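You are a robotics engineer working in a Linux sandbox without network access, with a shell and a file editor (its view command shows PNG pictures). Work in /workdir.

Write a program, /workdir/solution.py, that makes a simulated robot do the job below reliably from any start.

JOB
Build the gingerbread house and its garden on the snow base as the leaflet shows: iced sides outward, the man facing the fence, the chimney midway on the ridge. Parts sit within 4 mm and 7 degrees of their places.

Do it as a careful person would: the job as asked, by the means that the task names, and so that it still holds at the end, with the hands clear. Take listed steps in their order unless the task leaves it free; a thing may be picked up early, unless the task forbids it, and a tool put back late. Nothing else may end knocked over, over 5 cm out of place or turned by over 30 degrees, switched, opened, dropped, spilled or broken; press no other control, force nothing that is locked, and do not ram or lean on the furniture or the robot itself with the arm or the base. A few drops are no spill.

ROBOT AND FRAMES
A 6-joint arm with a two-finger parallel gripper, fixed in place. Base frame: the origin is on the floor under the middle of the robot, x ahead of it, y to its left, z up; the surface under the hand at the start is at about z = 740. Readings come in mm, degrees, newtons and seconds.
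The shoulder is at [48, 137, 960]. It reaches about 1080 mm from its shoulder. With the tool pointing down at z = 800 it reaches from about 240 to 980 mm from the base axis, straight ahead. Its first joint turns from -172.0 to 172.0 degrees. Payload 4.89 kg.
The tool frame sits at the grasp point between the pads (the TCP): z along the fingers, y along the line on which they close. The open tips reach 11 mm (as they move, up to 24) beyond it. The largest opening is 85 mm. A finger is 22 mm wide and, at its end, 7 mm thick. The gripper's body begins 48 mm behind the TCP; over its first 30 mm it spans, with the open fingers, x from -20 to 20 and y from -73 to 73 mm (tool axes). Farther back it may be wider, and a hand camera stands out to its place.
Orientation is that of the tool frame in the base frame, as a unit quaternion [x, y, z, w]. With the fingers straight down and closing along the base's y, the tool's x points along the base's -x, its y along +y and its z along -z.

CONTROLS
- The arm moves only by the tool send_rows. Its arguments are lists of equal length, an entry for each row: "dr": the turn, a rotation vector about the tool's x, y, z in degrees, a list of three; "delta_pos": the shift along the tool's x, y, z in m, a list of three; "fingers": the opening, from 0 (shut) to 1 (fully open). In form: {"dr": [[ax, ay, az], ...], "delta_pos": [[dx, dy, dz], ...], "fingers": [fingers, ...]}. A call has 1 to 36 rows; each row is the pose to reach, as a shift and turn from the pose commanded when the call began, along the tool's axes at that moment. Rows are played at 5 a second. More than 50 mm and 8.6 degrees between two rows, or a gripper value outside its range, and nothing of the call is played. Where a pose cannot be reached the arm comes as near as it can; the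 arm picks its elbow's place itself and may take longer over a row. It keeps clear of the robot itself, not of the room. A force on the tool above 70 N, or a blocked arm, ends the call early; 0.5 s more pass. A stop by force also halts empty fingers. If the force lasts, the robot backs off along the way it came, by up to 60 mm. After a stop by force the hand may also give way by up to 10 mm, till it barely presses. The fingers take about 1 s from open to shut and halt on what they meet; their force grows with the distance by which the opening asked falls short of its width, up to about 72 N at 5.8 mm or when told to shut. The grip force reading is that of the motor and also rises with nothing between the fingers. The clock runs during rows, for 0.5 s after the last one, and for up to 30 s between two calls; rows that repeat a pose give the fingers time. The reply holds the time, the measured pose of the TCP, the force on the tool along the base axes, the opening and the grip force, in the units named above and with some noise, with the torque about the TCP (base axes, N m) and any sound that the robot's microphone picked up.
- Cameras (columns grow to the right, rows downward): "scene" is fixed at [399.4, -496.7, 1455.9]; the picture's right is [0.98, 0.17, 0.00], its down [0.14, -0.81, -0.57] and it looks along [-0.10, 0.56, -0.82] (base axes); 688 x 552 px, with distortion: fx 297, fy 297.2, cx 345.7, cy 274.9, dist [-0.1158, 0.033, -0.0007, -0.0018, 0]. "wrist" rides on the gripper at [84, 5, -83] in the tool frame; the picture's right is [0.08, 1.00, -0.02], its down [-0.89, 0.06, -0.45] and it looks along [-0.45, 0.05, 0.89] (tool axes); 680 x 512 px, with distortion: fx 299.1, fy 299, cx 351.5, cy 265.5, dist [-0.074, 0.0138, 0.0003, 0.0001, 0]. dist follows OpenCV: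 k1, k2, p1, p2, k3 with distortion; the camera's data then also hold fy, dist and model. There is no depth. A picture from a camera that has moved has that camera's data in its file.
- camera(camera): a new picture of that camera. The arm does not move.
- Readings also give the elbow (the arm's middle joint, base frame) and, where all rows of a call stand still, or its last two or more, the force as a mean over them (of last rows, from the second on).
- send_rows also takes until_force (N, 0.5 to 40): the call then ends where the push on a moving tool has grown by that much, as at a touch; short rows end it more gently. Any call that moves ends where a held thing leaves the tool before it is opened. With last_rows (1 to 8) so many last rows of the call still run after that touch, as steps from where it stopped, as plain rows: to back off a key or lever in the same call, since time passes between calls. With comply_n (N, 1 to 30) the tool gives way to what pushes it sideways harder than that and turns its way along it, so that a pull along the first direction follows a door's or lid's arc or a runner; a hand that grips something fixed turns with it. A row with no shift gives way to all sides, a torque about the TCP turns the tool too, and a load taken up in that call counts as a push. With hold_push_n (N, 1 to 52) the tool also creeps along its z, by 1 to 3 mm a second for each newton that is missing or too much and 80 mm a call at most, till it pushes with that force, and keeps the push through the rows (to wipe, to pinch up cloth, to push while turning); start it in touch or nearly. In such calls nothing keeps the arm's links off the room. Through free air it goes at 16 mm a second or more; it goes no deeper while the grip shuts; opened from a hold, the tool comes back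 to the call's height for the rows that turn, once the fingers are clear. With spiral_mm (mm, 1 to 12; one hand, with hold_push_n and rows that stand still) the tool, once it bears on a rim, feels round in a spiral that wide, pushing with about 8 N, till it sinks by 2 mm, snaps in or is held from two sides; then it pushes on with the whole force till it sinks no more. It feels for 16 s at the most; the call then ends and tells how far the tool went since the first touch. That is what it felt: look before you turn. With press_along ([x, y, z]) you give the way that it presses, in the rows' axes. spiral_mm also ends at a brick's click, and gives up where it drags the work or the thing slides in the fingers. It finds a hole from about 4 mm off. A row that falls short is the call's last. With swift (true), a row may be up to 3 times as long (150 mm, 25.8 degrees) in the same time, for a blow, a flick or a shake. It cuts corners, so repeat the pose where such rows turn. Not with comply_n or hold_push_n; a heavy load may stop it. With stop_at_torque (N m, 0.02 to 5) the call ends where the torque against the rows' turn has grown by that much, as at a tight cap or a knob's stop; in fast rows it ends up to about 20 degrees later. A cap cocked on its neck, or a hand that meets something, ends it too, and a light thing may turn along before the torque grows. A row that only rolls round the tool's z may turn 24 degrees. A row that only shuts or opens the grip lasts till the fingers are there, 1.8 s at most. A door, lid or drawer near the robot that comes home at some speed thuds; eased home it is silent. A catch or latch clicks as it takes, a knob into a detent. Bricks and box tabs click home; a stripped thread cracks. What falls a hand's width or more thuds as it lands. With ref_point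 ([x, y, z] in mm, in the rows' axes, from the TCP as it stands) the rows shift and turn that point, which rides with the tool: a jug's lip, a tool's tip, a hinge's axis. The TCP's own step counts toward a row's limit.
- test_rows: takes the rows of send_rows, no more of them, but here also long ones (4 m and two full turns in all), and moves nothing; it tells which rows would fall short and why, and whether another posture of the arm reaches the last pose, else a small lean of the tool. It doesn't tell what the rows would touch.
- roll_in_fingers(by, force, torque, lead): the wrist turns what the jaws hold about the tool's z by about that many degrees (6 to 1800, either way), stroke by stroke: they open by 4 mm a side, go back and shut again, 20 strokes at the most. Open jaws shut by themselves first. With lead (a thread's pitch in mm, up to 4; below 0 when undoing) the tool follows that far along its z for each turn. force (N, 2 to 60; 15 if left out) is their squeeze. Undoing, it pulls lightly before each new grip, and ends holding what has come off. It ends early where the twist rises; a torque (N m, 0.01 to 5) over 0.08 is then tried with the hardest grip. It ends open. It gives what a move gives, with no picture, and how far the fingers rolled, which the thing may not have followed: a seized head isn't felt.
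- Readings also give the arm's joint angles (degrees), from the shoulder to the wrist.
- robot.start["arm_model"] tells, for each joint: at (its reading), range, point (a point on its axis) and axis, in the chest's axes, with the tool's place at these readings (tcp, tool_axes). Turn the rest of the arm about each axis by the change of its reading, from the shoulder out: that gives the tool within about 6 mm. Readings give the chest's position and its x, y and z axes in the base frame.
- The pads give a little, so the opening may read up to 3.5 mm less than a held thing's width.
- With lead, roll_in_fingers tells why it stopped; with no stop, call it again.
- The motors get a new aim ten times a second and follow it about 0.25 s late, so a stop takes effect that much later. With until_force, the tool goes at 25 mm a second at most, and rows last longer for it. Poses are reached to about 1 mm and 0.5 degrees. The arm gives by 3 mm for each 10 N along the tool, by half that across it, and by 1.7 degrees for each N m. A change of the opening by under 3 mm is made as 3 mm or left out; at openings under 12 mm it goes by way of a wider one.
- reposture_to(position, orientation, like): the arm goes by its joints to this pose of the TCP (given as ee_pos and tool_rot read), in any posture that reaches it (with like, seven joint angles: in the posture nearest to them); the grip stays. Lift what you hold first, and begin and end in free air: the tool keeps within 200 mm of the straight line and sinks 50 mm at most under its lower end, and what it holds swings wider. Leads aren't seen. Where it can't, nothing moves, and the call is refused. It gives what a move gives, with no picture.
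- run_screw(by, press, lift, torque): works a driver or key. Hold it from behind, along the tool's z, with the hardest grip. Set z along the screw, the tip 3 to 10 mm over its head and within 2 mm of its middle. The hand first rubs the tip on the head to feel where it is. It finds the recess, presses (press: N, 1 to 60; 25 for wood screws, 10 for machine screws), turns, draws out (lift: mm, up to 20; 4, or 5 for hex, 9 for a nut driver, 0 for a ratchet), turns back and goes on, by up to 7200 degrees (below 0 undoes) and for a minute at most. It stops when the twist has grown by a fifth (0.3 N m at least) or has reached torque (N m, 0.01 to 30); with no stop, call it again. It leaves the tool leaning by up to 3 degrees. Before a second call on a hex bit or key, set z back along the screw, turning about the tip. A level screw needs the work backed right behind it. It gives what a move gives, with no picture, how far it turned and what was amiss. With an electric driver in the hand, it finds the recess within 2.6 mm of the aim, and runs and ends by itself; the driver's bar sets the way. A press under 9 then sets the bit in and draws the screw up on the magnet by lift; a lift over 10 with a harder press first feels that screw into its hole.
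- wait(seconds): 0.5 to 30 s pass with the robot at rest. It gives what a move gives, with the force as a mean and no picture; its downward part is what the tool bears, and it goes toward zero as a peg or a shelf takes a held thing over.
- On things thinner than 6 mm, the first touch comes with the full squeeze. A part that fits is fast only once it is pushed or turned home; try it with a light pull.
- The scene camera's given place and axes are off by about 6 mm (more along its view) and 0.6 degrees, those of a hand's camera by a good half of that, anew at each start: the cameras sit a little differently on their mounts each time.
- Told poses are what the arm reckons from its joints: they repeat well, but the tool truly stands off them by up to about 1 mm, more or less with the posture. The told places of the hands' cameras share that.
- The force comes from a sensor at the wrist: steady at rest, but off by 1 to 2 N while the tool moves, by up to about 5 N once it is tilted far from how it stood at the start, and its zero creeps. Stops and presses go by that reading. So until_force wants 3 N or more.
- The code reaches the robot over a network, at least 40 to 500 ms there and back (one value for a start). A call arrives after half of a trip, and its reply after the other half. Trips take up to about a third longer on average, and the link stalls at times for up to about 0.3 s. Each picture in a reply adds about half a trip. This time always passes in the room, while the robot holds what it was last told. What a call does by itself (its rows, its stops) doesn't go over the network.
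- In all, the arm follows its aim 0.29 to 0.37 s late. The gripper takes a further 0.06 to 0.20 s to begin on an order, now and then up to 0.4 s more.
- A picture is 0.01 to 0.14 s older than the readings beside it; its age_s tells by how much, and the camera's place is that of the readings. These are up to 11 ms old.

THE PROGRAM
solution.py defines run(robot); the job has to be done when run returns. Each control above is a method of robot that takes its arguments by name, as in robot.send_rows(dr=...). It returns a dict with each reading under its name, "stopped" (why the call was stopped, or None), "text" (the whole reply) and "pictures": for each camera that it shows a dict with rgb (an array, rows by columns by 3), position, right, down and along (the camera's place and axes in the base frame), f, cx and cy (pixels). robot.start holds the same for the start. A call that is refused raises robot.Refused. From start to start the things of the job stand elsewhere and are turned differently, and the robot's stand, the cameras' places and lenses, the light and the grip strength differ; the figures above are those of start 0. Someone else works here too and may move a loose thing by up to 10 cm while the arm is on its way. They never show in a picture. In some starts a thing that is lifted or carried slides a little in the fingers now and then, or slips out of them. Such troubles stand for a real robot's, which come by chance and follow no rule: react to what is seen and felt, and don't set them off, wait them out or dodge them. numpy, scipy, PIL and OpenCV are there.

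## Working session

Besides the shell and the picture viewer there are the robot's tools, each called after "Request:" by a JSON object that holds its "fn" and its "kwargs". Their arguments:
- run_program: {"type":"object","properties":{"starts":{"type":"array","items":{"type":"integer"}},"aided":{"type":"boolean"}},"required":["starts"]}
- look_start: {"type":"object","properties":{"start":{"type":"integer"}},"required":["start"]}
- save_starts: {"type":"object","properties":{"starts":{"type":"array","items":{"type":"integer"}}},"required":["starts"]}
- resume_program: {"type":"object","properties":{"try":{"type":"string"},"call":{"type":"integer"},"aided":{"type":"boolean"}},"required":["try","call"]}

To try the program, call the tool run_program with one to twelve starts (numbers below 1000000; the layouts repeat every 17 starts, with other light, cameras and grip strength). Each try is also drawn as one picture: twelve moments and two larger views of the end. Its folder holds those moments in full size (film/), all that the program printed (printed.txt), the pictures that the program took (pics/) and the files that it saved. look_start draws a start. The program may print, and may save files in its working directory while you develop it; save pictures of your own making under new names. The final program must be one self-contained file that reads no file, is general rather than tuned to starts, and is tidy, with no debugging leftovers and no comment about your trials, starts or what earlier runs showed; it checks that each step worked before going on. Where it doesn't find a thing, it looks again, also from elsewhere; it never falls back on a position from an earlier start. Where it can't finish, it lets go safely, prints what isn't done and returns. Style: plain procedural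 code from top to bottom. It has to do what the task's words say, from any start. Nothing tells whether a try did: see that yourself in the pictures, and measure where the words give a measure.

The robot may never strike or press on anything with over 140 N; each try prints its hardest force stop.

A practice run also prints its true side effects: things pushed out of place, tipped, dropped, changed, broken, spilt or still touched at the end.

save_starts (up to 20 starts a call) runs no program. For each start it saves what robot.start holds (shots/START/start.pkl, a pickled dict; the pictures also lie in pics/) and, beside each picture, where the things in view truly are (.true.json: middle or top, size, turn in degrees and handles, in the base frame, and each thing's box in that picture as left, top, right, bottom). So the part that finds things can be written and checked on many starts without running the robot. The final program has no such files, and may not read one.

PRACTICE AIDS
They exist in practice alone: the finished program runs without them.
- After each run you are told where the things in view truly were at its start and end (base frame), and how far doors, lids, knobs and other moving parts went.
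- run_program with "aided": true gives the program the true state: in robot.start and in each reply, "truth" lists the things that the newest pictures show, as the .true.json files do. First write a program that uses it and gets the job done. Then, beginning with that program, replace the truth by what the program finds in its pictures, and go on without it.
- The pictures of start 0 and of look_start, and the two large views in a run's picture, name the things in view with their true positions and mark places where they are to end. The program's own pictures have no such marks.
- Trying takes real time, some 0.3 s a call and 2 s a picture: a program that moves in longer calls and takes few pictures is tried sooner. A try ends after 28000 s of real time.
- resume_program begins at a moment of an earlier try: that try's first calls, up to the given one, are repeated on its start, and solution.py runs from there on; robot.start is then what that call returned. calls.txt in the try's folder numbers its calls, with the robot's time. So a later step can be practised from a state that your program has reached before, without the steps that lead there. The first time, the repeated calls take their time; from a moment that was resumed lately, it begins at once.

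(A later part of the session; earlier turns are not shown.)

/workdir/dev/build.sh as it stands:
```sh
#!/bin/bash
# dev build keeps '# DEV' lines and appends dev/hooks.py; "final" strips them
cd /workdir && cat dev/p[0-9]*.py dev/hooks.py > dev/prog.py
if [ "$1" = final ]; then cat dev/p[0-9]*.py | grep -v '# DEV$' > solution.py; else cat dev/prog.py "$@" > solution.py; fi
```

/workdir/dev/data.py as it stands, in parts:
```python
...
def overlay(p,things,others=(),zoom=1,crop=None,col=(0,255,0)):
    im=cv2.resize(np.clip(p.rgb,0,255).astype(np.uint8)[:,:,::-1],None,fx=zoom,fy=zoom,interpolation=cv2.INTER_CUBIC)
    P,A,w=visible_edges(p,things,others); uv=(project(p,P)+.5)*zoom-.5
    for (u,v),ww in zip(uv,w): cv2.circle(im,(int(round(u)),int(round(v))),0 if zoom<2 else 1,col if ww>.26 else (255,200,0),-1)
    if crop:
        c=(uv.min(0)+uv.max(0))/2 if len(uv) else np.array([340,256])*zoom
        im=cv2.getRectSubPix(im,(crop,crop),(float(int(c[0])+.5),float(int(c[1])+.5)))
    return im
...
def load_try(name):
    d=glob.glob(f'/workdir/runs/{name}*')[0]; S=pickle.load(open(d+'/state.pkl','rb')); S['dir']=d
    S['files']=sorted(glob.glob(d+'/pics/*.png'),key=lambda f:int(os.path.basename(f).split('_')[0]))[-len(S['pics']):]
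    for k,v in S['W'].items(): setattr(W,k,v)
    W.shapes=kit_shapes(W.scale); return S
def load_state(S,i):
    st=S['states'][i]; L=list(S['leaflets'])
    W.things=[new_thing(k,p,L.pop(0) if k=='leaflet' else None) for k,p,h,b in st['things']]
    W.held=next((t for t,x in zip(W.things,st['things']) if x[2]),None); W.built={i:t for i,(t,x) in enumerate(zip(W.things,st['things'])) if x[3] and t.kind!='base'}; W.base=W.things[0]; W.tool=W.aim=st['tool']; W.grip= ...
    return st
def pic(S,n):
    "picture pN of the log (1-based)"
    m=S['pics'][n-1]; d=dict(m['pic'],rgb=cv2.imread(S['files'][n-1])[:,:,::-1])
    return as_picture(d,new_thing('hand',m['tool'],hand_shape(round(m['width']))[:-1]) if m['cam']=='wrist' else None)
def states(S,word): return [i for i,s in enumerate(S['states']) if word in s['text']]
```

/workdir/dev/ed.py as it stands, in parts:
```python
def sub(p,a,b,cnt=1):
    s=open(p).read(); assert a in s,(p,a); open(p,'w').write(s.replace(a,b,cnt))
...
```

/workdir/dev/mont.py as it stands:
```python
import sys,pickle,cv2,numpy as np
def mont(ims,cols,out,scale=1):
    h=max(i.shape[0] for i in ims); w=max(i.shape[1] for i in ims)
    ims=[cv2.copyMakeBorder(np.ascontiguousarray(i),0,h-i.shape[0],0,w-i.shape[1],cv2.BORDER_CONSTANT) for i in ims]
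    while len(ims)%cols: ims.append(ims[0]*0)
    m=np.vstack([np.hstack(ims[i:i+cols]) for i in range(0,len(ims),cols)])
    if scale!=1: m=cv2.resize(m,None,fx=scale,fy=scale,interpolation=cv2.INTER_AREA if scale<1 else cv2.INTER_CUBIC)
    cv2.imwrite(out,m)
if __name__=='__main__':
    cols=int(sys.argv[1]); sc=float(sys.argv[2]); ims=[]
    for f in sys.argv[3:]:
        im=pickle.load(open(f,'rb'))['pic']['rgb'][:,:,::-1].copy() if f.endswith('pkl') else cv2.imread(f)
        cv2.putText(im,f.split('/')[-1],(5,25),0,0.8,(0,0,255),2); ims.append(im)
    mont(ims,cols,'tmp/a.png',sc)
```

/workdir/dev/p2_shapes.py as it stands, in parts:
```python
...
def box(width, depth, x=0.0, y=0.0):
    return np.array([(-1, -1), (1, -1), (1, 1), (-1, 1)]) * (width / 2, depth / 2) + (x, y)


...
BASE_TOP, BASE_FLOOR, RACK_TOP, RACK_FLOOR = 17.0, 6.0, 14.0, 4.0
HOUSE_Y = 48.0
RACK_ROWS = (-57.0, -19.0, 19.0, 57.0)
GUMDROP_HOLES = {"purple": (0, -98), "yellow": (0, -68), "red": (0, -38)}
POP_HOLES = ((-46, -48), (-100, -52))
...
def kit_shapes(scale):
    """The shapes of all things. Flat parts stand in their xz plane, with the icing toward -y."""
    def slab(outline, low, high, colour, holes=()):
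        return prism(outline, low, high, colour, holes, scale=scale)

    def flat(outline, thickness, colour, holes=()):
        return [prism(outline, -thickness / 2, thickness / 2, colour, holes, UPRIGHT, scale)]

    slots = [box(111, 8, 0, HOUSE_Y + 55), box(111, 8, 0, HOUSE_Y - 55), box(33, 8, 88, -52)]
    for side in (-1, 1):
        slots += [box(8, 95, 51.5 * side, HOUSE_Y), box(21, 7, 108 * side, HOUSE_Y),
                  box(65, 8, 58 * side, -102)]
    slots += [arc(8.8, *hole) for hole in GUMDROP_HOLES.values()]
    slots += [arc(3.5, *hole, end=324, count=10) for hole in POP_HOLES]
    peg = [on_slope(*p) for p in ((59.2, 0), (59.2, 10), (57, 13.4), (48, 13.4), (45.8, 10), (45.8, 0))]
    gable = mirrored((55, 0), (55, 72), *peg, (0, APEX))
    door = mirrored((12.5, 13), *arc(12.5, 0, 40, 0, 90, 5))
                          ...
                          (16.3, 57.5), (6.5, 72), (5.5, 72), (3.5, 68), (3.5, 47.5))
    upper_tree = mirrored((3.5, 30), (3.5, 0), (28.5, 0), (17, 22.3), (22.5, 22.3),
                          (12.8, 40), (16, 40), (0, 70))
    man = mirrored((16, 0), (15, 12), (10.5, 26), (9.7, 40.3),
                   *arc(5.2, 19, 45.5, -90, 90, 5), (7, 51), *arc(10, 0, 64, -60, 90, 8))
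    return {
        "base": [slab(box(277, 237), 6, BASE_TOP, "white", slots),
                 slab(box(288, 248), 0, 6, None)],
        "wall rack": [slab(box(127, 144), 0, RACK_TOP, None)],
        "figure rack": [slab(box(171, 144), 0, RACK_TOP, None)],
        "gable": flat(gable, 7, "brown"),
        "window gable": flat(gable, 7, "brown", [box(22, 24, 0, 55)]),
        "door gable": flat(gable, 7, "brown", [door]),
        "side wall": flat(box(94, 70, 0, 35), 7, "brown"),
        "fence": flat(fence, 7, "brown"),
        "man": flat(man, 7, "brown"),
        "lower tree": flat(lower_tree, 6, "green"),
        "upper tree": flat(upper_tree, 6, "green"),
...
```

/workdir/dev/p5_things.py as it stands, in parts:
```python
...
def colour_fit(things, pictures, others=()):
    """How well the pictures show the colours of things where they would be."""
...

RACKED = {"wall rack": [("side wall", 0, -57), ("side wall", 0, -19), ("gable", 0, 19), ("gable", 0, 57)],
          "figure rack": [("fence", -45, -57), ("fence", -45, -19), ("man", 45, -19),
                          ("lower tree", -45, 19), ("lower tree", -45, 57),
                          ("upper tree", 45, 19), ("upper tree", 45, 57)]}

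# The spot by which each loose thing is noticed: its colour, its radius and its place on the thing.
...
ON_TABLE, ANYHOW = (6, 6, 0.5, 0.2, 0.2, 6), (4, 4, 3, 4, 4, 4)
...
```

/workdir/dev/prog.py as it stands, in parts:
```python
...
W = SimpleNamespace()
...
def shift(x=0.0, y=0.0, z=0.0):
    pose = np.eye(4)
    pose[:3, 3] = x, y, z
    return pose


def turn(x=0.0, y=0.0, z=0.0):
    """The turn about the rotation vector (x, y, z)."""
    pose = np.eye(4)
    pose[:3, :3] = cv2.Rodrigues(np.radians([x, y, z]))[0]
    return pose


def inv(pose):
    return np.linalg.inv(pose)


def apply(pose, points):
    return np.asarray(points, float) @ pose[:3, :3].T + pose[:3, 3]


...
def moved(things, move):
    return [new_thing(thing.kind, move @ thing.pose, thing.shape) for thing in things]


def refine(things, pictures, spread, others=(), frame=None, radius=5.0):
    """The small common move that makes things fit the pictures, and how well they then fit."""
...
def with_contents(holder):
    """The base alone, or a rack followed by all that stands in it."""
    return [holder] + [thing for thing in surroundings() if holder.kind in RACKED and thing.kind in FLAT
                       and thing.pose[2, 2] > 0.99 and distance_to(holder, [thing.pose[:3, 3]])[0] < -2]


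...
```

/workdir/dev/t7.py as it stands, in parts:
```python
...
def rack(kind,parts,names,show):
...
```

```bash
cd /workdir && cat dev/p7_icing.py; cat dev/x16.py; cat dev/t36.py; cat dev/xbuild.py; cat dev/data.py
```

```text
# ---------------------------------------------------------------- telling the iced sides

def strokes(*lines):
    """Points (x, z) along lines on a face and along their mirror images."""
    points = np.concatenate([np.linspace(line[:2], line[2:], 8) for line in lines])
    return np.r_[points, points * (-1, 1)]


# For each kind: points on the icing, and for each of them a bare point on either side.
ICING = {"gable": (strokes((4, 104.2, 24, 87.7), (26, 86, 46, 69.6), (48, 64, 48, 40)),
                   strokes((1.5, 100, 21, 84.2), (23, 82.5, 43, 66.1), (43.5, 64, 43.5, 40)),
                   strokes((7, 107.7, 27, 91.2), (29, 89.5, 49, 73.1), (52.5, 64, 52.5, 40))),
         "wall": (strokes((14, 50, 29, 50), (14, 44, 29, 44), (14, 36, 29, 36)),
                  strokes((0, 50, 5, 50), (0, 44, 5, 44), (0, 36, 5, 36)),
                  strokes((38, 50, 42, 50), (38, 44, 42, 44), (38, 36, 42, 36))),
         "man": (strokes((4, 65, 4, 66.5), (0, 56.5, 4, 58.5), (18, 43, 18, 48)),
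                 strokes((0, 68, 0, 71), (3, 51, 6, 48), (11, 44, 11, 47)),
                 strokes((0, 68, 0, 71), (0, 62, 0, 62), (22, 44, 22, 47)))}
GABLE_DOT = strokes((0, 84, 2, 87)), *[strokes((10, 81, 13, 86))] * 2


def contrast(pose, marks, pictures, others):
    """The log ratios of the colours at marks to those beside them on the face toward -y.

    Also returns how much of the face was seen, where 1 is one whole good view.
    """
    marks = [apply(pose, np.insert(points, 1, -3.7, axis=1) * W.scale) for points in marks]
    total, seen = np.zeros(3), 0.0
    for picture in pictures:
        way = camera_of(picture)[:3, 3] - marks[0].mean(axis=0)
        facing = -unit(way) @ pose[:3, 1]
        if facing > 0.15:
            shown = np.all([in_sight(picture, points, None, others) for points in marks], axis=0)
            mark, *bare = (np.log(sample(picture.rgb, project(picture, points[shown])) + 8) for points in marks)
            weight = min(1.0, facing * 400 / norm(way)) ** 3 / len(shown)
            total += weight * (mark - np.mean(bare, axis=0)).sum(axis=0)
            seen += weight * shown.sum()
    return total / (seen + 1e-3), seen


def face_the_icing(part, pictures):
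    """Turn a part's model so that its icing lies as the pictures show."""
    evidence = 0.0
    for sign, pose in ((1, part.pose), (-1, part.pose @ turn(z=180))):
        ratios, seen = contrast(pose, ICING[part.kind.split()[-1]], pictures, without(W.things, [part]))
        evidence += sign * np.clip((ratios[1] - 0.11) / 0.08, -1, 2) * min(1.0, seen / 0.4)
    part.pose, part.doubtful = part.pose @ turn(z=180 * (evidence < 0)), abs(evidence) < 0.9
    note("icing", part.kind, evidence)  # DEV


def door_evidence(gable, pictures):
    """Above zero if a gable shows the door and the red dot over it; below for the window and a yellow dot."""
    others = without(W.things, [gable])
    ratios, seen = contrast(gable.pose, GABLE_DOT, pictures, others)
    evidence = np.clip((ratios[0] - 2 * ratios[1]) / 0.2, -2, 2) * min(1.0, seen / 0.3)
    for sign, kind in ((1, "door gable"), (-1, "window gable")):
        edges = [visible_edges(picture, [new_thing(kind, gable.pose)], others) for picture in pictures]
        edges = [[values[in_opening(gable, edge[0])] for values in edge] for edge in edges]
        share = fit_edges(pictures, edges, lambda picture, points, _: project(picture, points), [0], [1], [2])[1]
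        evidence += sign * 6 * share * min(1.0, sum(weight.sum() for _, _, weight in edges) / 20)
        note("hole", kind, share, evidence)  # DEV
    return evidence


def in_opening(gable, points):
    x, _, z = apply(inv(gable.pose), points).T / W.scale
    return (abs(x) < 20) & (z > 10) & (z < 80)


def view_from(point, direction, distance):
    """Arm coordinates that put the camera about that way from a point, looking at it."""
    views = []
    for pitch, roll, spin in product((-20, 0, 20, 35), (-25, 0, 25), range(-160, 161, 40)):
        coords = within_reach(view_of(point, distance, pitch, roll, spin))
        camera = arm_pose(coords) @ W.mount
        way = unit(camera[:3, 3] - point)
        cost = 60 * norm(way - direction) + (abs(pitch) + abs(roll)) / 10
        views.append((cost + 200 * max(0, 0.87 + way @ camera[:3, 2]), coords))
    views.sort(key=lambda view: view[0])
    return next((coords for _, coords in views if reachable(arm_pose(coords))
                 and clearance(arm_pose(coords), OPEN, W.things) >= ROOMY), views[0][1])


def view_faces(pose, middle, distance, aside=0.0, rise=1.25):
    """Pictures from before and behind things that stand, or lie, in that pose."""
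    ways = [unit(pose[:3, :3] @ (aside, side, 0) + (0, 0, rise)) for side in (-1, 1)]
    return pictures_from([view_from(middle, way, distance) for way in ways])


def study_rack(rack):
    """Turn the models of a rack's one-sided parts as their icing lies, and name the gables."""
    group = [thing for thing in W.things if thing is rack
             or any(thing.kind == kind for kind, _, _ in RACKED[rack.kind])]
    parts = [part for part in group if part.kind.split()[-1] in ICING]
    gables = [part for part in parts if part.kind == "gable"]
    middle = np.mean([apply(part.pose, (0, 0, 55)) for part in parts], axis=0)
    pictures = []
    for aside, rise in ((0, 1.25), (0.6, 1.1), (-0.6, 1.7)):
        pictures += view_faces(rack.pose, middle, 190 + 25 * len(gables), aside, rise)
        move = refine(group, pictures, ON_TABLE, W.things)[0]
        for thing in group:
            thing.pose = move @ thing.pose
        for part in parts:
            face_the_icing(part, pictures)
        door_first = door_evidence(gables[0], pictures) - door_evidence(gables[1], pictures) if gables else np.inf
        note("evidence", rack.kind, door_first, six(inv(rack.pose) @ move @ rack.pose))  # DEV
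        if abs(door_first) > 2.5 and not any(part.doubtful for part in parts):
            break
    for gable, kind in zip(gables[::1 if door_first > 0 else -1], ("door gable", "window gable")):
        gable.kind, gable.shape = kind, W.shapes[kind]
def _run(robot):
    restore(robot); rng=np.random.default_rng(1)
    def fing(vals,dy=0,dz=0):
        W.opening=vals[-1]; n=len(vals)
        r=robot.send_rows(dr=[[0,0,0]]*n,delta_pos=[[0,dy/1000,dz/1000]]*n,fingers=[v/85 for v in vals]); take_reading(r); W.aim=W.aim@shift(0,dy,dz); return r
    for k in range(36):
        p=[rng.uniform(12,13.5),rng.uniform(8.3,9.3),rng.uniform(6.5,7.3)][k%3]; a=rng.uniform(4.6,5.6)
        fing([14]); b=fing([p]*2,0,-1); r=fing([a]*4,0,1); note('E',p,b['grip_width'],a,r['grip_width'])
    for part in [t for t in W.things if t.kind in ('side wall','door gable','lower tree','upper tree')]:
        plan=plan_move([part],[part.pose])
        if not plan: continue
        g=plan.start@plan.grip; w=plan.width; set_fingers(w+12)
        ready=backed_off(g,part,w+12); travel(ready); glide(g,until_force=6); y=0
        V=[(4.85,5.5),(5.1,5.5),(5.1,5.1),(4.85,w),(5.4,5.4),(5.1,w+.4)] if 'tree' in part.kind else [(w-.7,w-.7),(w-1,w-1),(w-1.3,w-1.3),(w-1.6,w-1),(w-1.6,w-.3),(w-2.1,w-.8)]
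        for k in range(24 if 'tree' in part.kind else 36):
            p=rng.uniform(12,13.5) if k//6%2 else w+rng.uniform(1.8,2.8); y2=rng.uniform(-.7,.7); a,h=V[k%6]
            b=fing([p]*2,y2-y,-1); r=fing([a]+[h]*3,0,1); y=y2
            note('D',w,p,b['grip_width'],a,h,r['grip_width'],r['finger_force'],y,r['t']-b['t'])
        fing([w+12]); glide(ready)
import sys,glob,collections
L=[l.split()[3:] for l in open(glob.glob(f'/workdir/runs/{sys.argv[1]}*')[0]+'/log.txt')]
E=[[float(x) for x in l[1:]] for l in L if l and l[0]=='E']
for k in range(3): print('from~%.0f'%E[k][0],' '.join('%.1f>%.1f'%(e[2],e[3]) for e in sorted(E[k::3],key=lambda e:e[2]))) if E else 0
D=collections.defaultdict(list)
for l in L:
    if l and l[0]=='D':
        w,p,b,a,h,g,f,y,dt=map(float,l[1:]); D[w,a,h,p>11.5].append('%.0f'%f)
last=None
for k in sorted(D):
    if k[:3]!=last: print('\n',k[:3],end='')
    last=k[:3]; print(' far:' if k[3] else ' near:',*D[k],end='')
# xbuild.py TRY CALL extra.py : solution.py = prog + restore() of the state logged at/before CALL + extra
from data import *
import base64,zlib,subprocess
S=load_try(sys.argv[1]); call=int(sys.argv[2])
st=[s for s in S['states'] if int(s['text'].split()[0][1:])<=call][-1]; print(st['text'][:100])
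blob=base64.b64encode(zlib.compress(pickle.dumps((S['W'],st,S['leaflets'])))).decode()
open('/workdir/tmp/restore.py','w').write(f'''
def restore(robot):
    import base64,zlib
    w,st,L=_pk.loads(zlib.decompress(base64.b64decode("{blob}")))
    for k,v in w.items(): setattr(W,k,v)
    W.shapes=kit_shapes(W.scale); W.robot=robot; W.track=[]; W.clouds=[]; W.missed=None; W.lost=[]
    W.things=[new_thing(k,p,L.pop(0) if k=='leaflet' else None) for k,p,h,b in st['things']]
    W.held=next((t for t,x in zip(W.things,st['things']) if x[2]),None); W.built=dict(enumerate(t for t,x in zip(W.things,st['things']) if x[3] and t.kind!='base')); W.base=W.things[0]; W.grip=st['grip']
    take_reading(robot.start); track_aim(W.tool); W.opening=min(85,W.width)
''')
subprocess.run(['/workdir/dev/build.sh','tmp/restore.py','dev/'+sys.argv[3]])
import pickle,glob,numpy as np,cv2,sys
sys.path.insert(0,'/workdir'); sys.path.insert(0,'/workdir/dev')
from mont import mont
def surveys(sel=None,name='s*[yo]'):
    for f in sorted(glob.glob(f'/workdir/runs/*/{name}.pkl')):
        n=int(f.split('start')[1].split('/')[0])
        if sel and n not in sel: continue
        yield n,pickle.load(open(f,'rb'))
from prog import *
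def pics_of(d,tag=None):
    return [as_picture(v['pic'],new_thing('hand',v['tool'],hand_shape(85)[:-1])) for v in d['views'] if tag in (None,v['tag'])]
def overlay(p,things,others=(),zoom=1,crop=None,col=(0,255,0)):
    im=cv2.resize(np.clip(p.rgb,0,255).astype(np.uint8)[:,:,::-1],None,fx=zoom,fy=zoom,interpolation=cv2.INTER_CUBIC)
    P,A,w=visible_edges(p,things,others); uv=(project(p,P)+.5)*zoom-.5
    for (u,v),ww in zip(uv,w): cv2.circle(im,(int(round(u)),int(round(v))),0 if zoom<2 else 1,col if ww>.26 else (255,200,0),-1)
    if crop:
        c=(uv.min(0)+uv.max(0))/2 if len(uv) else np.array([340,256])*zoom
        im=cv2.getRectSubPix(im,(crop,crop),(float(int(c[0])+.5),float(int(c[1])+.5)))
    return im
NAMES={'snow base':'base','roof panel':'roof','lower tree half':'lower tree','upper tree half':'upper tree','biscuit fence':'fence','cake pop':'pop','gingerbread man':'man'}
def true_things(truth,table,s):
    out=[]
    for t in truth:
        k=NAMES.get(t['name'],t['name'])
        if k not in W.shapes: continue
        if k=='pop':
            pose=shift(*t['centre'])@turn(z=t['yaw'])@turn(x=t['tilt'])@shift(z=-33*s)
        else: pose=shift(*t['centre'][:2],table+(0 if k in('base','roof') else 4*s))@turn(z=t['yaw'])
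        out.append(new_thing(k,pose))
    return out
CAL=pickle.load(open('/workdir/tmp/cal.pkl','rb'))
def setup(n):
    b,s,me=CAL[n]; W.mount_error=me; W.scale=s; W.table=b[2,3]; W.shapes=kit_shapes(s); W.base=new_thing('base',b)
def world(n):
    setup(n); T,W.clutter=pickle.load(open(f'/workdir/tmp/world{n}.pkl','rb')); W.things=[new_thing(*t) for t in T]; W.base=W.things[0]; W.held=None
np.set_printoptions(precision=2,suppress=True,linewidth=200)
import json,os
def load_try(name):
    d=glob.glob(f'/workdir/runs/{name}*')[0]; S=pickle.load(open(d+'/state.pkl','rb')); S['dir']=d
    S['files']=sorted(glob.glob(d+'/pics/*.png'),key=lambda f:int(os.path.basename(f).split('_')[0]))[-len(S['pics']):]
    for k,v in S['W'].items(): setattr(W,k,v)
    W.shapes=kit_shapes(W.scale); return S
def load_state(S,i):
    st=S['states'][i]; L=list(S['leaflets'])
    W.things=[new_thing(k,p,L.pop(0) if k=='leaflet' else None) for k,p,h,b in st['things']]
    W.held=next((t for t,x in zip(W.things,st['things']) if x[2]),None); W.built={i:t for i,(t,x) in enumerate(zip(W.things,st['things'])) if x[3] and t.kind!='base'}; W.base=W.things[0]; W.tool=W.aim=st['tool']; W.grip=st['grip']
    return st
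def pic(S,n):
    "picture pN of the log (1-based)"
    m=S['pics'][n-1]; d=dict(m['pic'],rgb=cv2.imread(S['files'][n-1])[:,:,::-1])
    return as_picture(d,new_thing('hand',m['tool'],hand_shape(round(m['width']))[:-1]) if m['cam']=='wrist' else None)
def states(S,word): return [i for i,s in enumerate(S['states']) if word in s['text']]
```

```bash
cd /workdir && grep -n "gumdrop" runs/027_start217/log.txt | cut -c1-170 | tail -22; grep -n "TROUBLE\|FAILED" runs/027_start217/log.txt | cut -c1-150
```

```text
8:c56 p29 t78 find red gumdrop (0.88 0.23 0.19) [869.4 -92.3 738.5]
9:c56 p29 t78 find yellow gumdrop (0.61 0.16 0.10) [428.5 46.5 738.8]
10:c56 p29 t78 find purple gumdrop (0.59 0.32 0.16) [327.3 14.6 746.4]
188:c385 p96 t662 == purple gumdrop 5.85 [3.4 0.0 12.1] [-12.7 -8.1 148.1] [1.2 -15.0 85.5]
189:c390 p98 t678 check purple gumdrop 0.79 [0.1 -0.5 0.2 0.0 0.0 7.0]
208:c426 p101 t721 placed purple gumdrop 0.64 1.64 0.78 T?
209:c426 p101 t721 == yellow gumdrop 4.69 [0.0 0.0 12.1] [-0.0 0.0 136.3] [0.0 0.0 -10.7]
210:c430 p103 t737 check yellow gumdrop 0.59 [0.1 -1.6 -0.4 0.0 0.0 0.3]
229:c466 p105 t781 TROUBLE the yellow gumdrop slipped out
231:c476 p110 t794 SEEK yellow gumdrop [660.9 240.8 744.5 -0.3 0.0 -159.5] T?
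232:c476 p110 t794 check yellow gumdrop 0.00 [0.8 0.4 -0.0 0.0 0.0 -0.2]
233:c476 p110 t794 check yellow gumdrop 0.00 [-4.0 -2.0 -0.0 -0.0 -0.0 0.0]
234:c476 p110 t794 find yellow gumdrop (0 0) 
236:c476 p110 t794 TROUBLE the yellow gumdrop is lost
237:c476 p110 t794 FAILED yellow gumdrop
238:c476 p110 t794 == red gumdrop 5.87 [3.4 0.0 12.1] [-5.3 14.0 -111.1] [15.0 -1.2 4.4]
239:c481 p112 t817 check red gumdrop 0.67 [-0.4 0.0 0.3 0.0 0.0 -3.5]
260:c521 p115 t866 placed red gumdrop 0.38 2.10 0.89 T?
229:c466 p105 t781 TROUBLE the yellow gumdrop slipped out
236:c476 p110 t794 TROUBLE the yellow gumdrop is lost
237:c476 p110 t794 FAILED yellow gumdrop
329:c648 p129 t1043 TROUBLE not seen home
345:c679 p139 t1100 TROUBLE the figure rack is gone
350:c691 p144 t1120 TROUBLE the figure rack is gone
```

```bash
cd /workdir && sed -n '210,230p;312,360p' runs/027_start217/log.txt | cut -c1-150; cat dev/crop.py
```

```text
c430 p103 t737 check yellow gumdrop 0.59 [0.1 -1.6 -0.4 0.0 0.0 0.3]
c430 p103 t737 before T?
c434 p103 t742 closing 0.55 14.90 0.20
c436 p103 t744 closing 0.72 14.90 0.10
c438 p103 t747 closing 0.89 14.90 0.10
c440 p103 t749 closing 1.06 14.50 1.00
c440 p103 t749 gripped 15.29 14.50 1.00 [0.1 0.2 -0.2 0.2 0.1 0.1]
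c444 p104 t758 in hand 14.50 1.40 T?
c444 p104 t758 regrip 0.86 [-0.2 0.2 -0.3 -1.5 0.3 -0.1] T?
c444 p104 t758 check base 0.48 [-0.1 -0.7 -0.1 0.0 0.0 0.0]
c448 p104 t764 ease 14.99 [0.0 0.0 0.0]
c450 p104 t766 ease 13.99 [0.1 0.1 0.1]
c452 p104 t768 ease 12.99 [-0.2 -0.2 -0.0]
c454 p104 t770 ease 11.99 [-0.4 -0.0 0.1]
c456 p104 t772 ease 10.99 [-0.3 -0.0 0.2]
c458 p104 t774 ease 9.99 [-0.5 0.1 -0.2]
c460 p104 t775 ease 8.99 [-0.7 0.1 -0.3]
c462 p104 t777 ease 7.99 [-0.5 -0.0 -0.3]
c464 p104 t779 ease 6.99 [-0.2 -0.3 -0.2]
c466 p105 t781 TROUBLE the yellow gumdrop slipped out
c469 p106 t786 REPLY  {'heard': 'thud'} [-0.4 0.0 0.5]
c613 p123 t1002 in hand 18.50 1.60 T[0.1 -0.2 -1.7]/1
c613 p123 t1002 regrip 0.86 [-2.9 0.1 2.9 -0.8 -0.0 1.0] T[0.1 -0.3 2.3]/1
c613 p123 t1002 check base 0.47 [0.2 0.4 0.0 0.0 0.0 -0.3]
c617 p123 t1008 ease 14.99 [0.0 0.0 0.0]
c619 p123 t1010 ease 13.99 [0.2 -0.2 0.1]
c621 p123 t1012 ease 12.99 [0.1 -0.3 0.3]
c623 p123 t1014 ease 11.99 [0.3 -0.1 0.1]
c625 p123 t1016 ease 10.99 [0.4 -0.1 0.1]
c627 p123 t1018 ease 9.99 [0.2 -0.4 -0.2]
c629 p123 t1020 ease 8.99 [0.3 -0.4 -0.3]
c631 p123 t1022 ease 7.99 [0.3 -0.3 -0.1]
c633 p123 t1024 ease 6.99 [0.4 -0.2 -0.1]
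c634 p123 t1026 left [-0.1 -0.3 -3.6 -0.1 0.3 0.1] [-1.4 1.5 2.2]
c639 p125 t1032 check base 0.55 [-0.2 -0.6 -0.1 0.0 0.0 0.3]
c639 p125 t1032 placed pop 0.35 4.95 0.93 T[1.7 -3.3 -0.3]/7
c648 p129 t1043 check base 0.53 [0.2 0.0 0.0 0.0 0.0 -0.1]
c648 p129 t1043 placed pop 0.38 4.02 3.21 T[1.7 -3.0 -0.3]/7
c648 p129 t1043 TROUBLE not seen home
c648 p129 t1043 == man 1.56 [0.0 0.0 37.2] [-0.2 -0.4 -110.8] [0.0 0.0 86.6]
c653 p131 t1052 check figure rack 0.42 [-0.0 -0.5 -0.3 0.1 0.1 0.1]
c653 p131 t1052 check man 0.51 [0.2 -0.1 0.1 -0.0 -0.0 -0.2]
c653 p131 t1052 before T[-0.4 -0.4 0.8]/-0
c657 p131 t1058 closing 1.75 6.30 19.40
c657 p131 t1058 gripped 6.69 6.30 19.40 [0.2 -0.3 -0.0 -0.1 0.1 -0.1]
c661 p132 t1068 in hand 6.30 19.10 T[0.0 -0.0 0.4]/-0
c661 p132 t1068 check base 0.44 [0.7 0.5 -0.0 0.0 0.0 -0.0]
c663 p132 t1074 left [-0.1 0.1 -1.3 0.1 0.0 0.2] [-1.7 -0.2 7.0]
c668 p134 t1080 check base 0.56 [-0.2 -0.4 0.0 0.0 0.0 -0.0]
c668 p134 t1080 placed man 0.34 0.74 0.52 T[-0.6 -0.1 -0.1]/0
c668 p134 t1080 == fence 2.78 [0.0 0.0 22.2] [-0.1 -0.2 -103.6] [0.0 0.0 -80.3]
c672 p136 t1090 check figure rack 0.22 [0.2 0.1 -0.1 0.0 -0.1 0.1]
c679 p139 t1100 check figure rack 0.16 [-0.2 0.3 -0.0 0.0 0.3 0.0]
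c679 p139 t1100 check figure rack 0.16 [-0.2 0.3 -0.0 0.0 0.3 0.0]
c679 p139 t1100 TROUBLE the figure rack is gone
c679 p139 t1100 == fence 2.78 [0.0 0.0 22.2] [-0.1 -0.2 -103.6] [0.0 0.0 -80.3]
c684 p141 t1110 check figure rack 0.24 [0.1 0.0 -0.1 -0.1 -0.0 0.0]
c691 p144 t1120 check figure rack 0.16 [-0.2 0.3 0.0 -0.0 0.2 0.0]
c691 p144 t1120 check figure rack 0.16 [-0.2 0.3 0.1 -0.0 0.2 0.1]
c691 p144 t1120 TROUBLE the figure rack is gone
c691 p144 t1120 == fence 2.78 [0.0 0.0 22.2] [-0.1 -0.2 -103.6] [0.0 0.0 -80.3]
c696 p146 t1130 check figure rack 0.22 [0.0 0.1 0.1 -0.0 0.0 -0.0]
c703 p149 t1139 check figure rack 0.16 [-0.2 0.3 -0.0 0.0 0.2 0.0]
c703 p149 t1139 check figure rack 0.16 [-0.2 0.3 -0.0 0.0 0.2 0.0]
c705 p149 t1147 check fence 0.21 [0.3 -0.2 -0.1 -0.0 0.0 -0.4]
c705 p149 t1147 before T[-0.2 0.2 0.5]/-0
c709 p149 t1152 closing 1.75 6.90 3.40
c709 p149 t1152 gripped 6.69 6.90 3.40 [-0.1 0.1 -1.0 0.1 0.2 0.2]
c713 p150 t1158 in hand 6.90 3.30 T[0.1 0.5 0.6]/-0
c713 p150 t1158 check base 0.43 [0.1 0.6 0.0 0.0 0.0 -0.0]
# crop.py TRY "(n,..)" [x0 x1 y0 y1 zoom cols]
from data import *
S=load_try(sys.argv[1]); a=[float(v) for v in sys.argv[3:]] or [0,680,0,512,0.7,4]; x0,x1,y0,y1=map(int,a[:4]); ims=[]
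for n in eval(sys.argv[2]):
    im=cv2.resize(cv2.imread(S['files'][n-1])[y0:y1,x0:x1],None,fx=a[4],fy=a[4],interpolation=cv2.INTER_CUBIC if a[4]>1 else cv2.INTER_AREA); cv2.putText(im,str(n),(5,20),0,.6,(0,0,255),2); ims.append(im)
mont(ims,min(int(a[5]),len(ims)),'/workdir/tmp/a.png')
```

```bash
cd /workdir/dev && python crop.py 027_start217 "(104,105,106,107,108,109)" 140 540 60 400 0.9 3; python - <<'E'
from data import *
S=load_try('027_start217')
for c in S['calls']:
    if 462<=c[0]<=469: print(c[0],c[1],c[2]['stopped'],c[2]['ee_pos'],c[2]['grip_width'],c[2]['finger_force'],c[2]['wrist_force'])
E
```

```text
462 {'seconds': 0.5} None [660.4, 241.1, 788.3] 14.5 1.5 [-0.4, 0.2, 0.3]
463 {} None [660.7, 240.9, 787.1] 14.5 0.8 [-0.2, 0.1, 0.5]
464 {'seconds': 0.5} None [660.7, 241.0, 787.2] 14.5 1.4 [-0.1, 0.2, 0.6]
465 {'until_force': 3.5} stopped in row 6: the force on the tool changed by as much as was asked; the commanded pose now lies on the row's line, as far along as the tool got [660.5, 241.0, 780.4] 14.5 0.7 [-0.1, 0.2, 0.8]
468 {} None [609.5, 250.2, 964.9] 14.5 1.1 [0.0, -0.1, 0.1]
469 {} None [609.5, 250.2, 965.0] 85.1 0.1 [-0.4, 0.0, 0.5]
```

View /workdir/tmp/a.png

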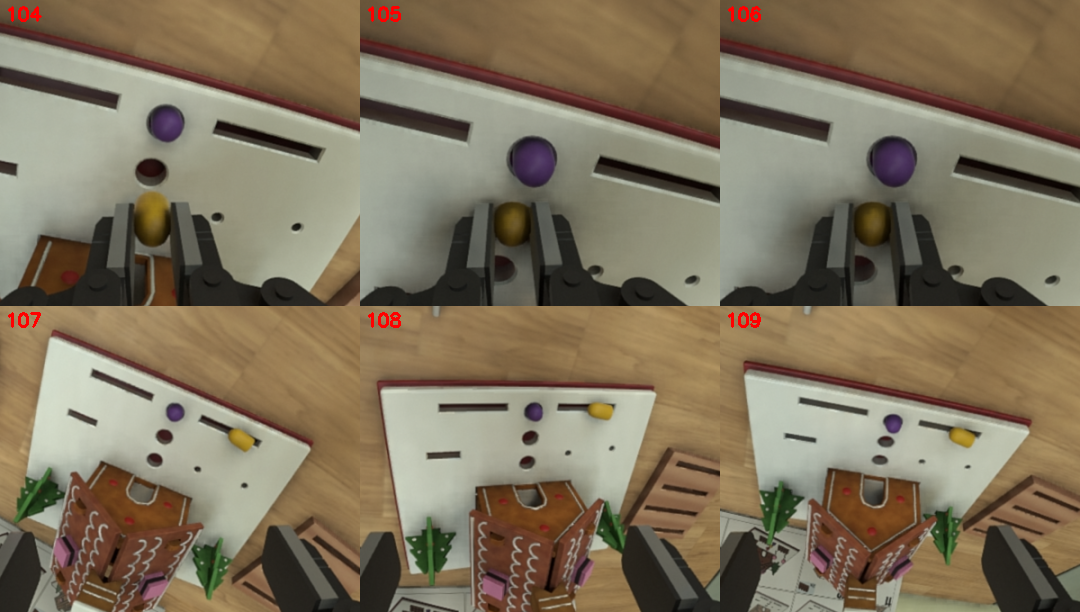

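```bash
cd /workdir; cd dev; cat stats.py | head -30; python - <<'E'
from data import *
import re
for d in sorted(glob.glob('/workdir/runs/0[12][578]_start*')):
    try: L=open(d+'/log.txt').read().split('\n')
    except: continue
    print(d[-12:],[re.sub(r'.*T','',l) for l in L if 'placed pop' in l])
E
```

```text
import sys,re,glob,numpy as np,collections
np.set_printoptions(precision=1,suppress=True,linewidth=220)
D=collections.defaultdict(lambda:collections.defaultdict(list))
for d in sorted(sum([glob.glob(f'/workdir/runs/{p}*/log.txt') for p in sys.argv[1:]],[])):
    kind=None
    for l in open(d):
        w=l.split()
        if len(w)<5: continue
        if w[3]=='==': kind=None if 'PARK' in l else [x for x in w[4:6] if x.isalpha()][-1] if 'tree' not in l else w[4]; seen=set()
        if not kind: continue
        m=re.search(r'T\[(\S+) (\S+) (\S+)\]/(\S+)',l)
        key=w[3]+('*' if w[3]=='check' and kind in l else '')+('2' if w[3]=='check' and 'gripped' in seen else '')
        if key in seen: continue
        seen.add(key)
        if m and key in('before','in','placed'): D[kind][key].append([float(x) for x in m.groups()])
        if key=='left': D[kind]['left'].append(float(l.split('[')[1].split()[2]))
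        if key in('check*','check*2'): D[kind][key].append(float(re.search(r' (\d\.\d\d) ',l).group(1)))
for k,v in D.items():
    out='%-8s'%k
    for key in('before','in','placed'):
        if v[key]: a=np.array(v[key]); out+=' %s %s p85|%s'%(key,np.median(a,0)[:3],np.percentile(abs(a),85,axis=0))
    print(out); print('      left',np.round(np.percentile(v['left'] or [0],[0,25,50,75,90,100])),'score',(100*np.percentile(v['check*'] or [0],[0,15,50])).round(),(100*np.percentile(v['check*2'] or [0],[0,15,50])).round())
015_start213 ['[0.9 -0.5 -1.0]/-0', '[0.5 0.4 0.2]/-0']
015_start214 ['[-0.9 -1.8 0.2]/5', '[-0.4 -0.4 0.6]/-0']
017_start213 []
018_start215 ['[0.1 1.6 0.3]/0', '[0.4 0.6 0.2]/0']
018_start218 ['[-1.2 14.2 3.7]/35', '[-1.9 -0.4 -0.3]/4']
018_start219 ['[0.6 -0.1 -0.5]/0']
018_start220 []
018_start221 []
018_start222 ['[0.4 -0.0 0.2]/-0']
018_start223 ['[-0.7 0.9 -1.0]/-0']
018_start224 ['[0.7 -0.8 -0.2]/2', '[0.0 0.3 -0.2]/0']
018_start225 ['[-0.5 0.1 -0.2]/0']
018_start226 ['[0.3 0.7 0.2]/-0', '[-0.8 0.1 0.1]/-0']
025_start221 []
027_start216 ['[-0.5 1.4 0.1]/0', '[0.4 0.9 -0.0]/0']
027_start217 ['[3.1 1.5 -0.4]/6', '[1.7 -3.3 -0.3]/7', '[1.7 -3.0 -0.3]/7']
027_start218 ['[0.0 2.8 -0.2]/5', '[-0.3 -1.6 -0.4]/4']
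027_start220 []
027_start224 ['[1.1 0.3 -0.3]/4', '[2.9 0.0 -0.4]/4', '[3.0 0.2 -0.7]/4']
027_start226 ['[3.1 0.4 0.4]/5', '[0.5 -1.0 0.6]/-0']
028_start226 []
```

```bash
cd /workdir/dev; python - <<'E'
from data import *
for n in ('015_start214','027_start216','027_start217','027_start218','027_start224','027_start226'):
    S=load_try(n); out={}
    for p in S['pics'][::-1]:
        T=p['truth'] or []
        b=[t for t in T if t['name']=='snow base']; pops=[t for t in T if 'pop' in t['name']]
        if b and len(pops)==2:
            B=shift(*b[0]['centre'])@turn(z=b[0]['yaw'])
            print(n,'%.3f'%W.scale,[(np.round(apply(inv(B),t['centre'])/W.scale,1).tolist(),round(t['tilt'],1)) for t in pops]); break
print(pops[0])
E
```

```text
015_start214 0.949 [([-49.0, -50.3, 30.6], 7), ([-100.7, -51.5, 30.6], 0)]
027_start216 0.959 [([-45.1, -47.7, 30.2], 0), ([-100.3, -51.8, 30.2], 0)]
027_start217 0.956 [([-100.8, -48.3, 30.3], 7), ([-46.8, -44.5, 30.3], 6)]
027_start218 0.926 [([-100.0, -50.7, 30.2], 4), ([-43.7, -49.1, 30.2], 5)]
027_start224 0.956 [([-97.9, -52.3, 30.3], 4), ([-46.8, -49.7, 30.3], 4)]
027_start226 1.056 [([-45.0, -46.0, 29.4], 5), ([-99.7, -51.7, 29.4], 0)]
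{'name': 'cake pop', 'centre': [640.0, 358.0, 782.0], 'size': [23.0, 23.0, 70.0], 'yaw': 72.0, 'tilt': 5, 'foot_top_z': [746.0, 818.0]}
```

```bash
cd /workdir; for d in runs/027_start2{16,17,18,24,26} runs/018_start2{15,26}; do awk '/== pop/{f=1} /== man/{f=0} f&&/== pop|regrip|left|placed pop|SPIRAL|missed/' $d/log.txt | cut -d' ' -f4- | sed 's/== pop [^ ]* //; s/placed pop [^T]*//' | cut -c1-90; echo; done | head -70
```

```text
[3.3 0.0 48.2] [-16.9 -49.4 -68.1] [27.7 -12.0 21.7]
regrip 0.90 [0.3 0.1 0.3 -0.3 -0.8 -0.8] T[-0.8 0.9 0.2]/-1
left [-0.5 0.5 -3.8 -0.1 0.3 0.0] [0.5 -0.5 2.2]
T[-0.5 1.4 0.1]/0
[3.5 0.0 51.6] [-19.2 -10.0 -26.5] [-37.4 -51.0 134.6]
regrip 0.69 [0.0 -0.2 0.1 0.7 1.0 0.8] T[0.5 1.1 0.5]/0
left [-0.2 -0.4 -3.7 -0.1 0.1 -0.1] [-0.5 0.2 0.5]
T[0.4 0.9 -0.0]/0

[0.1 0.0 48.2] [21.4 -1.8 4.6] [45.7 -44.3 -145.7]
REPLY stopped in row 4: the held thing left the tool; the commanded pose is  {} [0.1 -0.2 
REPLY stopped in row 4: the held thing left the tool; the commanded pose is  {} [-0.2 0.0 
REPLY stopped in row 4: the held thing left the tool; the commanded pose is  {} [-0.6 0.2 
regrip 0.85 [-0.3 0.2 0.2 -2.0 -1.0 1.6] T[0.1 -0.1 -0.7]/1
left [-0.0 0.4 -2.5 0.0 -0.3 -0.2] [-0.6 0.6 4.2]
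T[3.1 1.5 -0.4]/6
[-0.1 0.0 48.2] [36.5 -0.6 0.8] [-38.2 -25.8 -28.9]
REPLY stopped in row 4: the held thing left the tool; the commanded pose is  {} [-0.2 0.2 
REPLY stopped in row 4: the held thing left the tool; the commanded pose is  {} [0.2 0.6 0
REPLY stopped in row 4: the held thing left the tool; the commanded pose is  {} [0.1 0.3 0
regrip 0.86 [-2.9 0.1 2.9 -0.8 -0.0 1.0] T[0.1 -0.3 2.3]/1
left [-0.1 -0.3 -3.6 -0.1 0.3 0.1] [-1.4 1.5 2.2]
T[1.7 -3.3 -0.3]/7
T[1.7 -3.0 -0.3]/7

[-0.0 0.0 48.0] [7.6 35.8 102.9] [33.3 -32.3 39.1]
regrip 0.82 [2.0 -0.2 2.3 1.3 -0.9 1.2] T[1.0 -0.5 -0.7]/-1
left [0.5 -0.0 -3.4 -0.1 -0.1 -0.1] [-0.5 2.5 0.5]
T[0.0 2.8 -0.2]/5
[-0.0 0.0 48.0] [-26.0 26.6 42.5] [-31.9 -33.6 138.4]
regrip 0.57 [-0.0 0.2 0.6 -2.1 -0.3 -1.0] T[0.0 0.2 0.4]/0
left [-0.3 -0.0 -3.6 -0.1 0.2 0.1] [-0.7 2.4 1.5]
T[-0.3 -1.6 -0.4]/4

[3.4 0.0 48.1] [8.7 51.0 101.2] [30.0 1.7 -3.0]
regrip 0.69 [2.0 -0.0 3.1 -0.3 0.3 0.1] T[0.1 -0.4 -0.0]/1
left [0.4 0.5 -3.5 0.1 -0.0 0.2] [0.0 -0.1 2.6]
T[1.1 0.3 -0.3]/4
[0.1 0.0 48.2] [-36.4 -3.1 -4.1] [-5.0 -44.8 97.1]
regrip 0.57 [1.3 -0.1 1.0 -0.2 -0.1 1.0] T[0.2 -0.3 -0.6]/0
PROBE missed
left [0.8 -0.0 -3.5 -0.1 -0.2 0.0] [0.4 0.8 2.2]
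T[2.9 0.0 -0.4]/4
T[3.0 0.2 -0.7]/4

[0.2 0.0 48.5] [35.9 -7.3 9.9] [32.2 -33.3 -139.0]
regrip 0.71 [0.1 0.1 0.3 -0.4 -0.1 0.6] T[-0.6 0.5 0.1]/-0
left [-0.3 0.5 -2.0 0.1 -0.1 0.0] [-0.4 -1.0 1.4]
T[3.1 0.4 0.4]/5
regrip 0.87 [0.9 0.2 1.2 -1.4 0.5 0.4] T[2.3 -0.9 0.2]/1
[-0.2 0.0 48.5] [14.5 33.9 114.9] [-32.5 -33.0 139.4]
regrip 0.76 [0.1 -0.0 0.7 0.0 -0.6 0.6] T[1.1 -0.2 1.8]/-1
left [0.2 -0.7 -4.0 -0.2 -0.1 -0.3] [-0.2 -1.6 -1.0]
T[0.5 -1.0 0.6]/-0

[-0.1 0.0 48.5] [1.7 -36.5 -92.8] [39.4 -23.7 26.0]
left [0.1 0.1 11.1 0.2 -0.2 -0.0] [-1.8 1.2 0.8]
left [-0.4 0.1 -1.5 -0.1 0.3 -0.0] [-1.8 1.0 1.2]
left [0.6 -0.2 9.7 0.2 -0.2 -0.0] [-1.7 1.0 1.2]
left [-0.7 -0.5 8.3 0.1 0.1 -0.0] [-1.5 0.5 0.6]
left [0.5 -0.1 -4.3 0.0 -0.1 0.0] [-0.9 1.4 2.2]
left [-0.8 0.5 7.5 0.0 0.1 0.0] [-1.6 1.4 0.4]
left [-0.6 -0.2 6.7 0.1 0.1 -0.0] [-1.9 1.1 0.6]
left [0.1 0.0 -5.4 0.0 0.1 0.0] [-1.5 1.1 1.3]
left [-0.3 -0.5 6.2 -0.4 -0.2 -0.0] [-1.2 1.2 0.7]
[-0.1 0.0 48.5] [30.4 -21.3 -148.2] [39.5 -23.6 26.0]
left [-0.8 0.1 0.3 0.2 0.1 -0.0] [-0.5 0.5 1.3]
True 1.72 T[0.1 1.6 0.3]/0
[-0.1 0.0 48.5] [23.5 -28.8 -132.0] [-34.1 -31.4 142.4]
left [-0.1 0.2 -0.7 0.1 -0.0 -0.0] [0.5 0.2 2.2]
```

```bash
cd /workdir/dev; cat ed.py; python - <<'E'
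from ed import *
sub('p2_shapes.py','''    slots = [box(111, 8, 0, HOUSE_Y + 55)''','''    def rack(width, kind):
        holes = [box(FOOT_WIDTHS[part] + 1, 8 - ("tree" in part), x, y) for part, x, y in RACKED[kind]]
        return [slab(box(width, 144), 0, RACK_TOP, None, holes)]

    slots = [box(111, 8, 0, HOUSE_Y + 55)''')
sub('p2_shapes.py','''[slab(box(127, 144), 0, RACK_TOP, None)]''','''rack(127, "wall rack")''')
sub('p2_shapes.py','''[slab(box(171, 144), 0, RACK_TOP, None)]''','''rack(171, "figure rack")''')
R='''RACKED = {"wall rack": [("side wall", 0, -57), ("side wall", 0, -19), ("gable", 0, 19), ("gable", 0, 57)],
          "figure rack": [("fence", -45, -57), ("fence", -45, -19), ("man", 45, -19),
                          ("lower tree", -45, 19), ("lower tree", -45, 57),
                          ("upper tree", 45, 19), ("upper tree", 45, 57)]}
'''
sub('p5_things.py',R+'\n','')
sub('p2_shapes.py','RACK_ROWS = (-57.0, -19.0, 19.0, 57.0)\n',R+'FOOT_WIDTHS = {"side wall": 94, "gable": 110, "fence": 64, "man": 32, "lower tree": 20, "upper tree": 57}\n')
E
grep -n RACK_ROWS p*.py; ./build.sh; python - <<'E'
from data import *
S=load_try('027_start217'); i=states(S,'figure rack is gone')[0]; load_state(S,i)
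ims=[]
for k,ns in (('figure rack',(137,138)),('wall rack',(108,))):
  r=[t for t in W.things if t.kind==k][0]
  P=[pic(S,n) for n in ns]; g=with_contents(r); m,sh=refine(g,P,ON_TABLE,W.things); print(sh,colour_fit(g,P,W.things),refine([r],P,ON_TABLE,W.things)[1])
  ims+=[overlay(P[0],moved([r],m),W.things[:1],zoom=2.5,crop=520)]
mont(ims,2,'/workdir/tmp/a.png')
E
```

```text
def sub(p,a,b,cnt=1):
    s=open(p).read(); assert a in s,(p,a); open(p,'w').write(s.replace(a,b,cnt))
def between(p,a,b,new):
    s=open(p).read(); i=s.index(a); j=s.index(b,i) if b else len(s); open(p,'w').write(s[:i]+new+s[j:])
prog.py:356:RACK_ROWS = (-57.0, -19.0, 19.0, 57.0)
0.6005592933015125 0.0 0.6005592933015125
0.7258522033702985 0.0 0.7258522033702985
```

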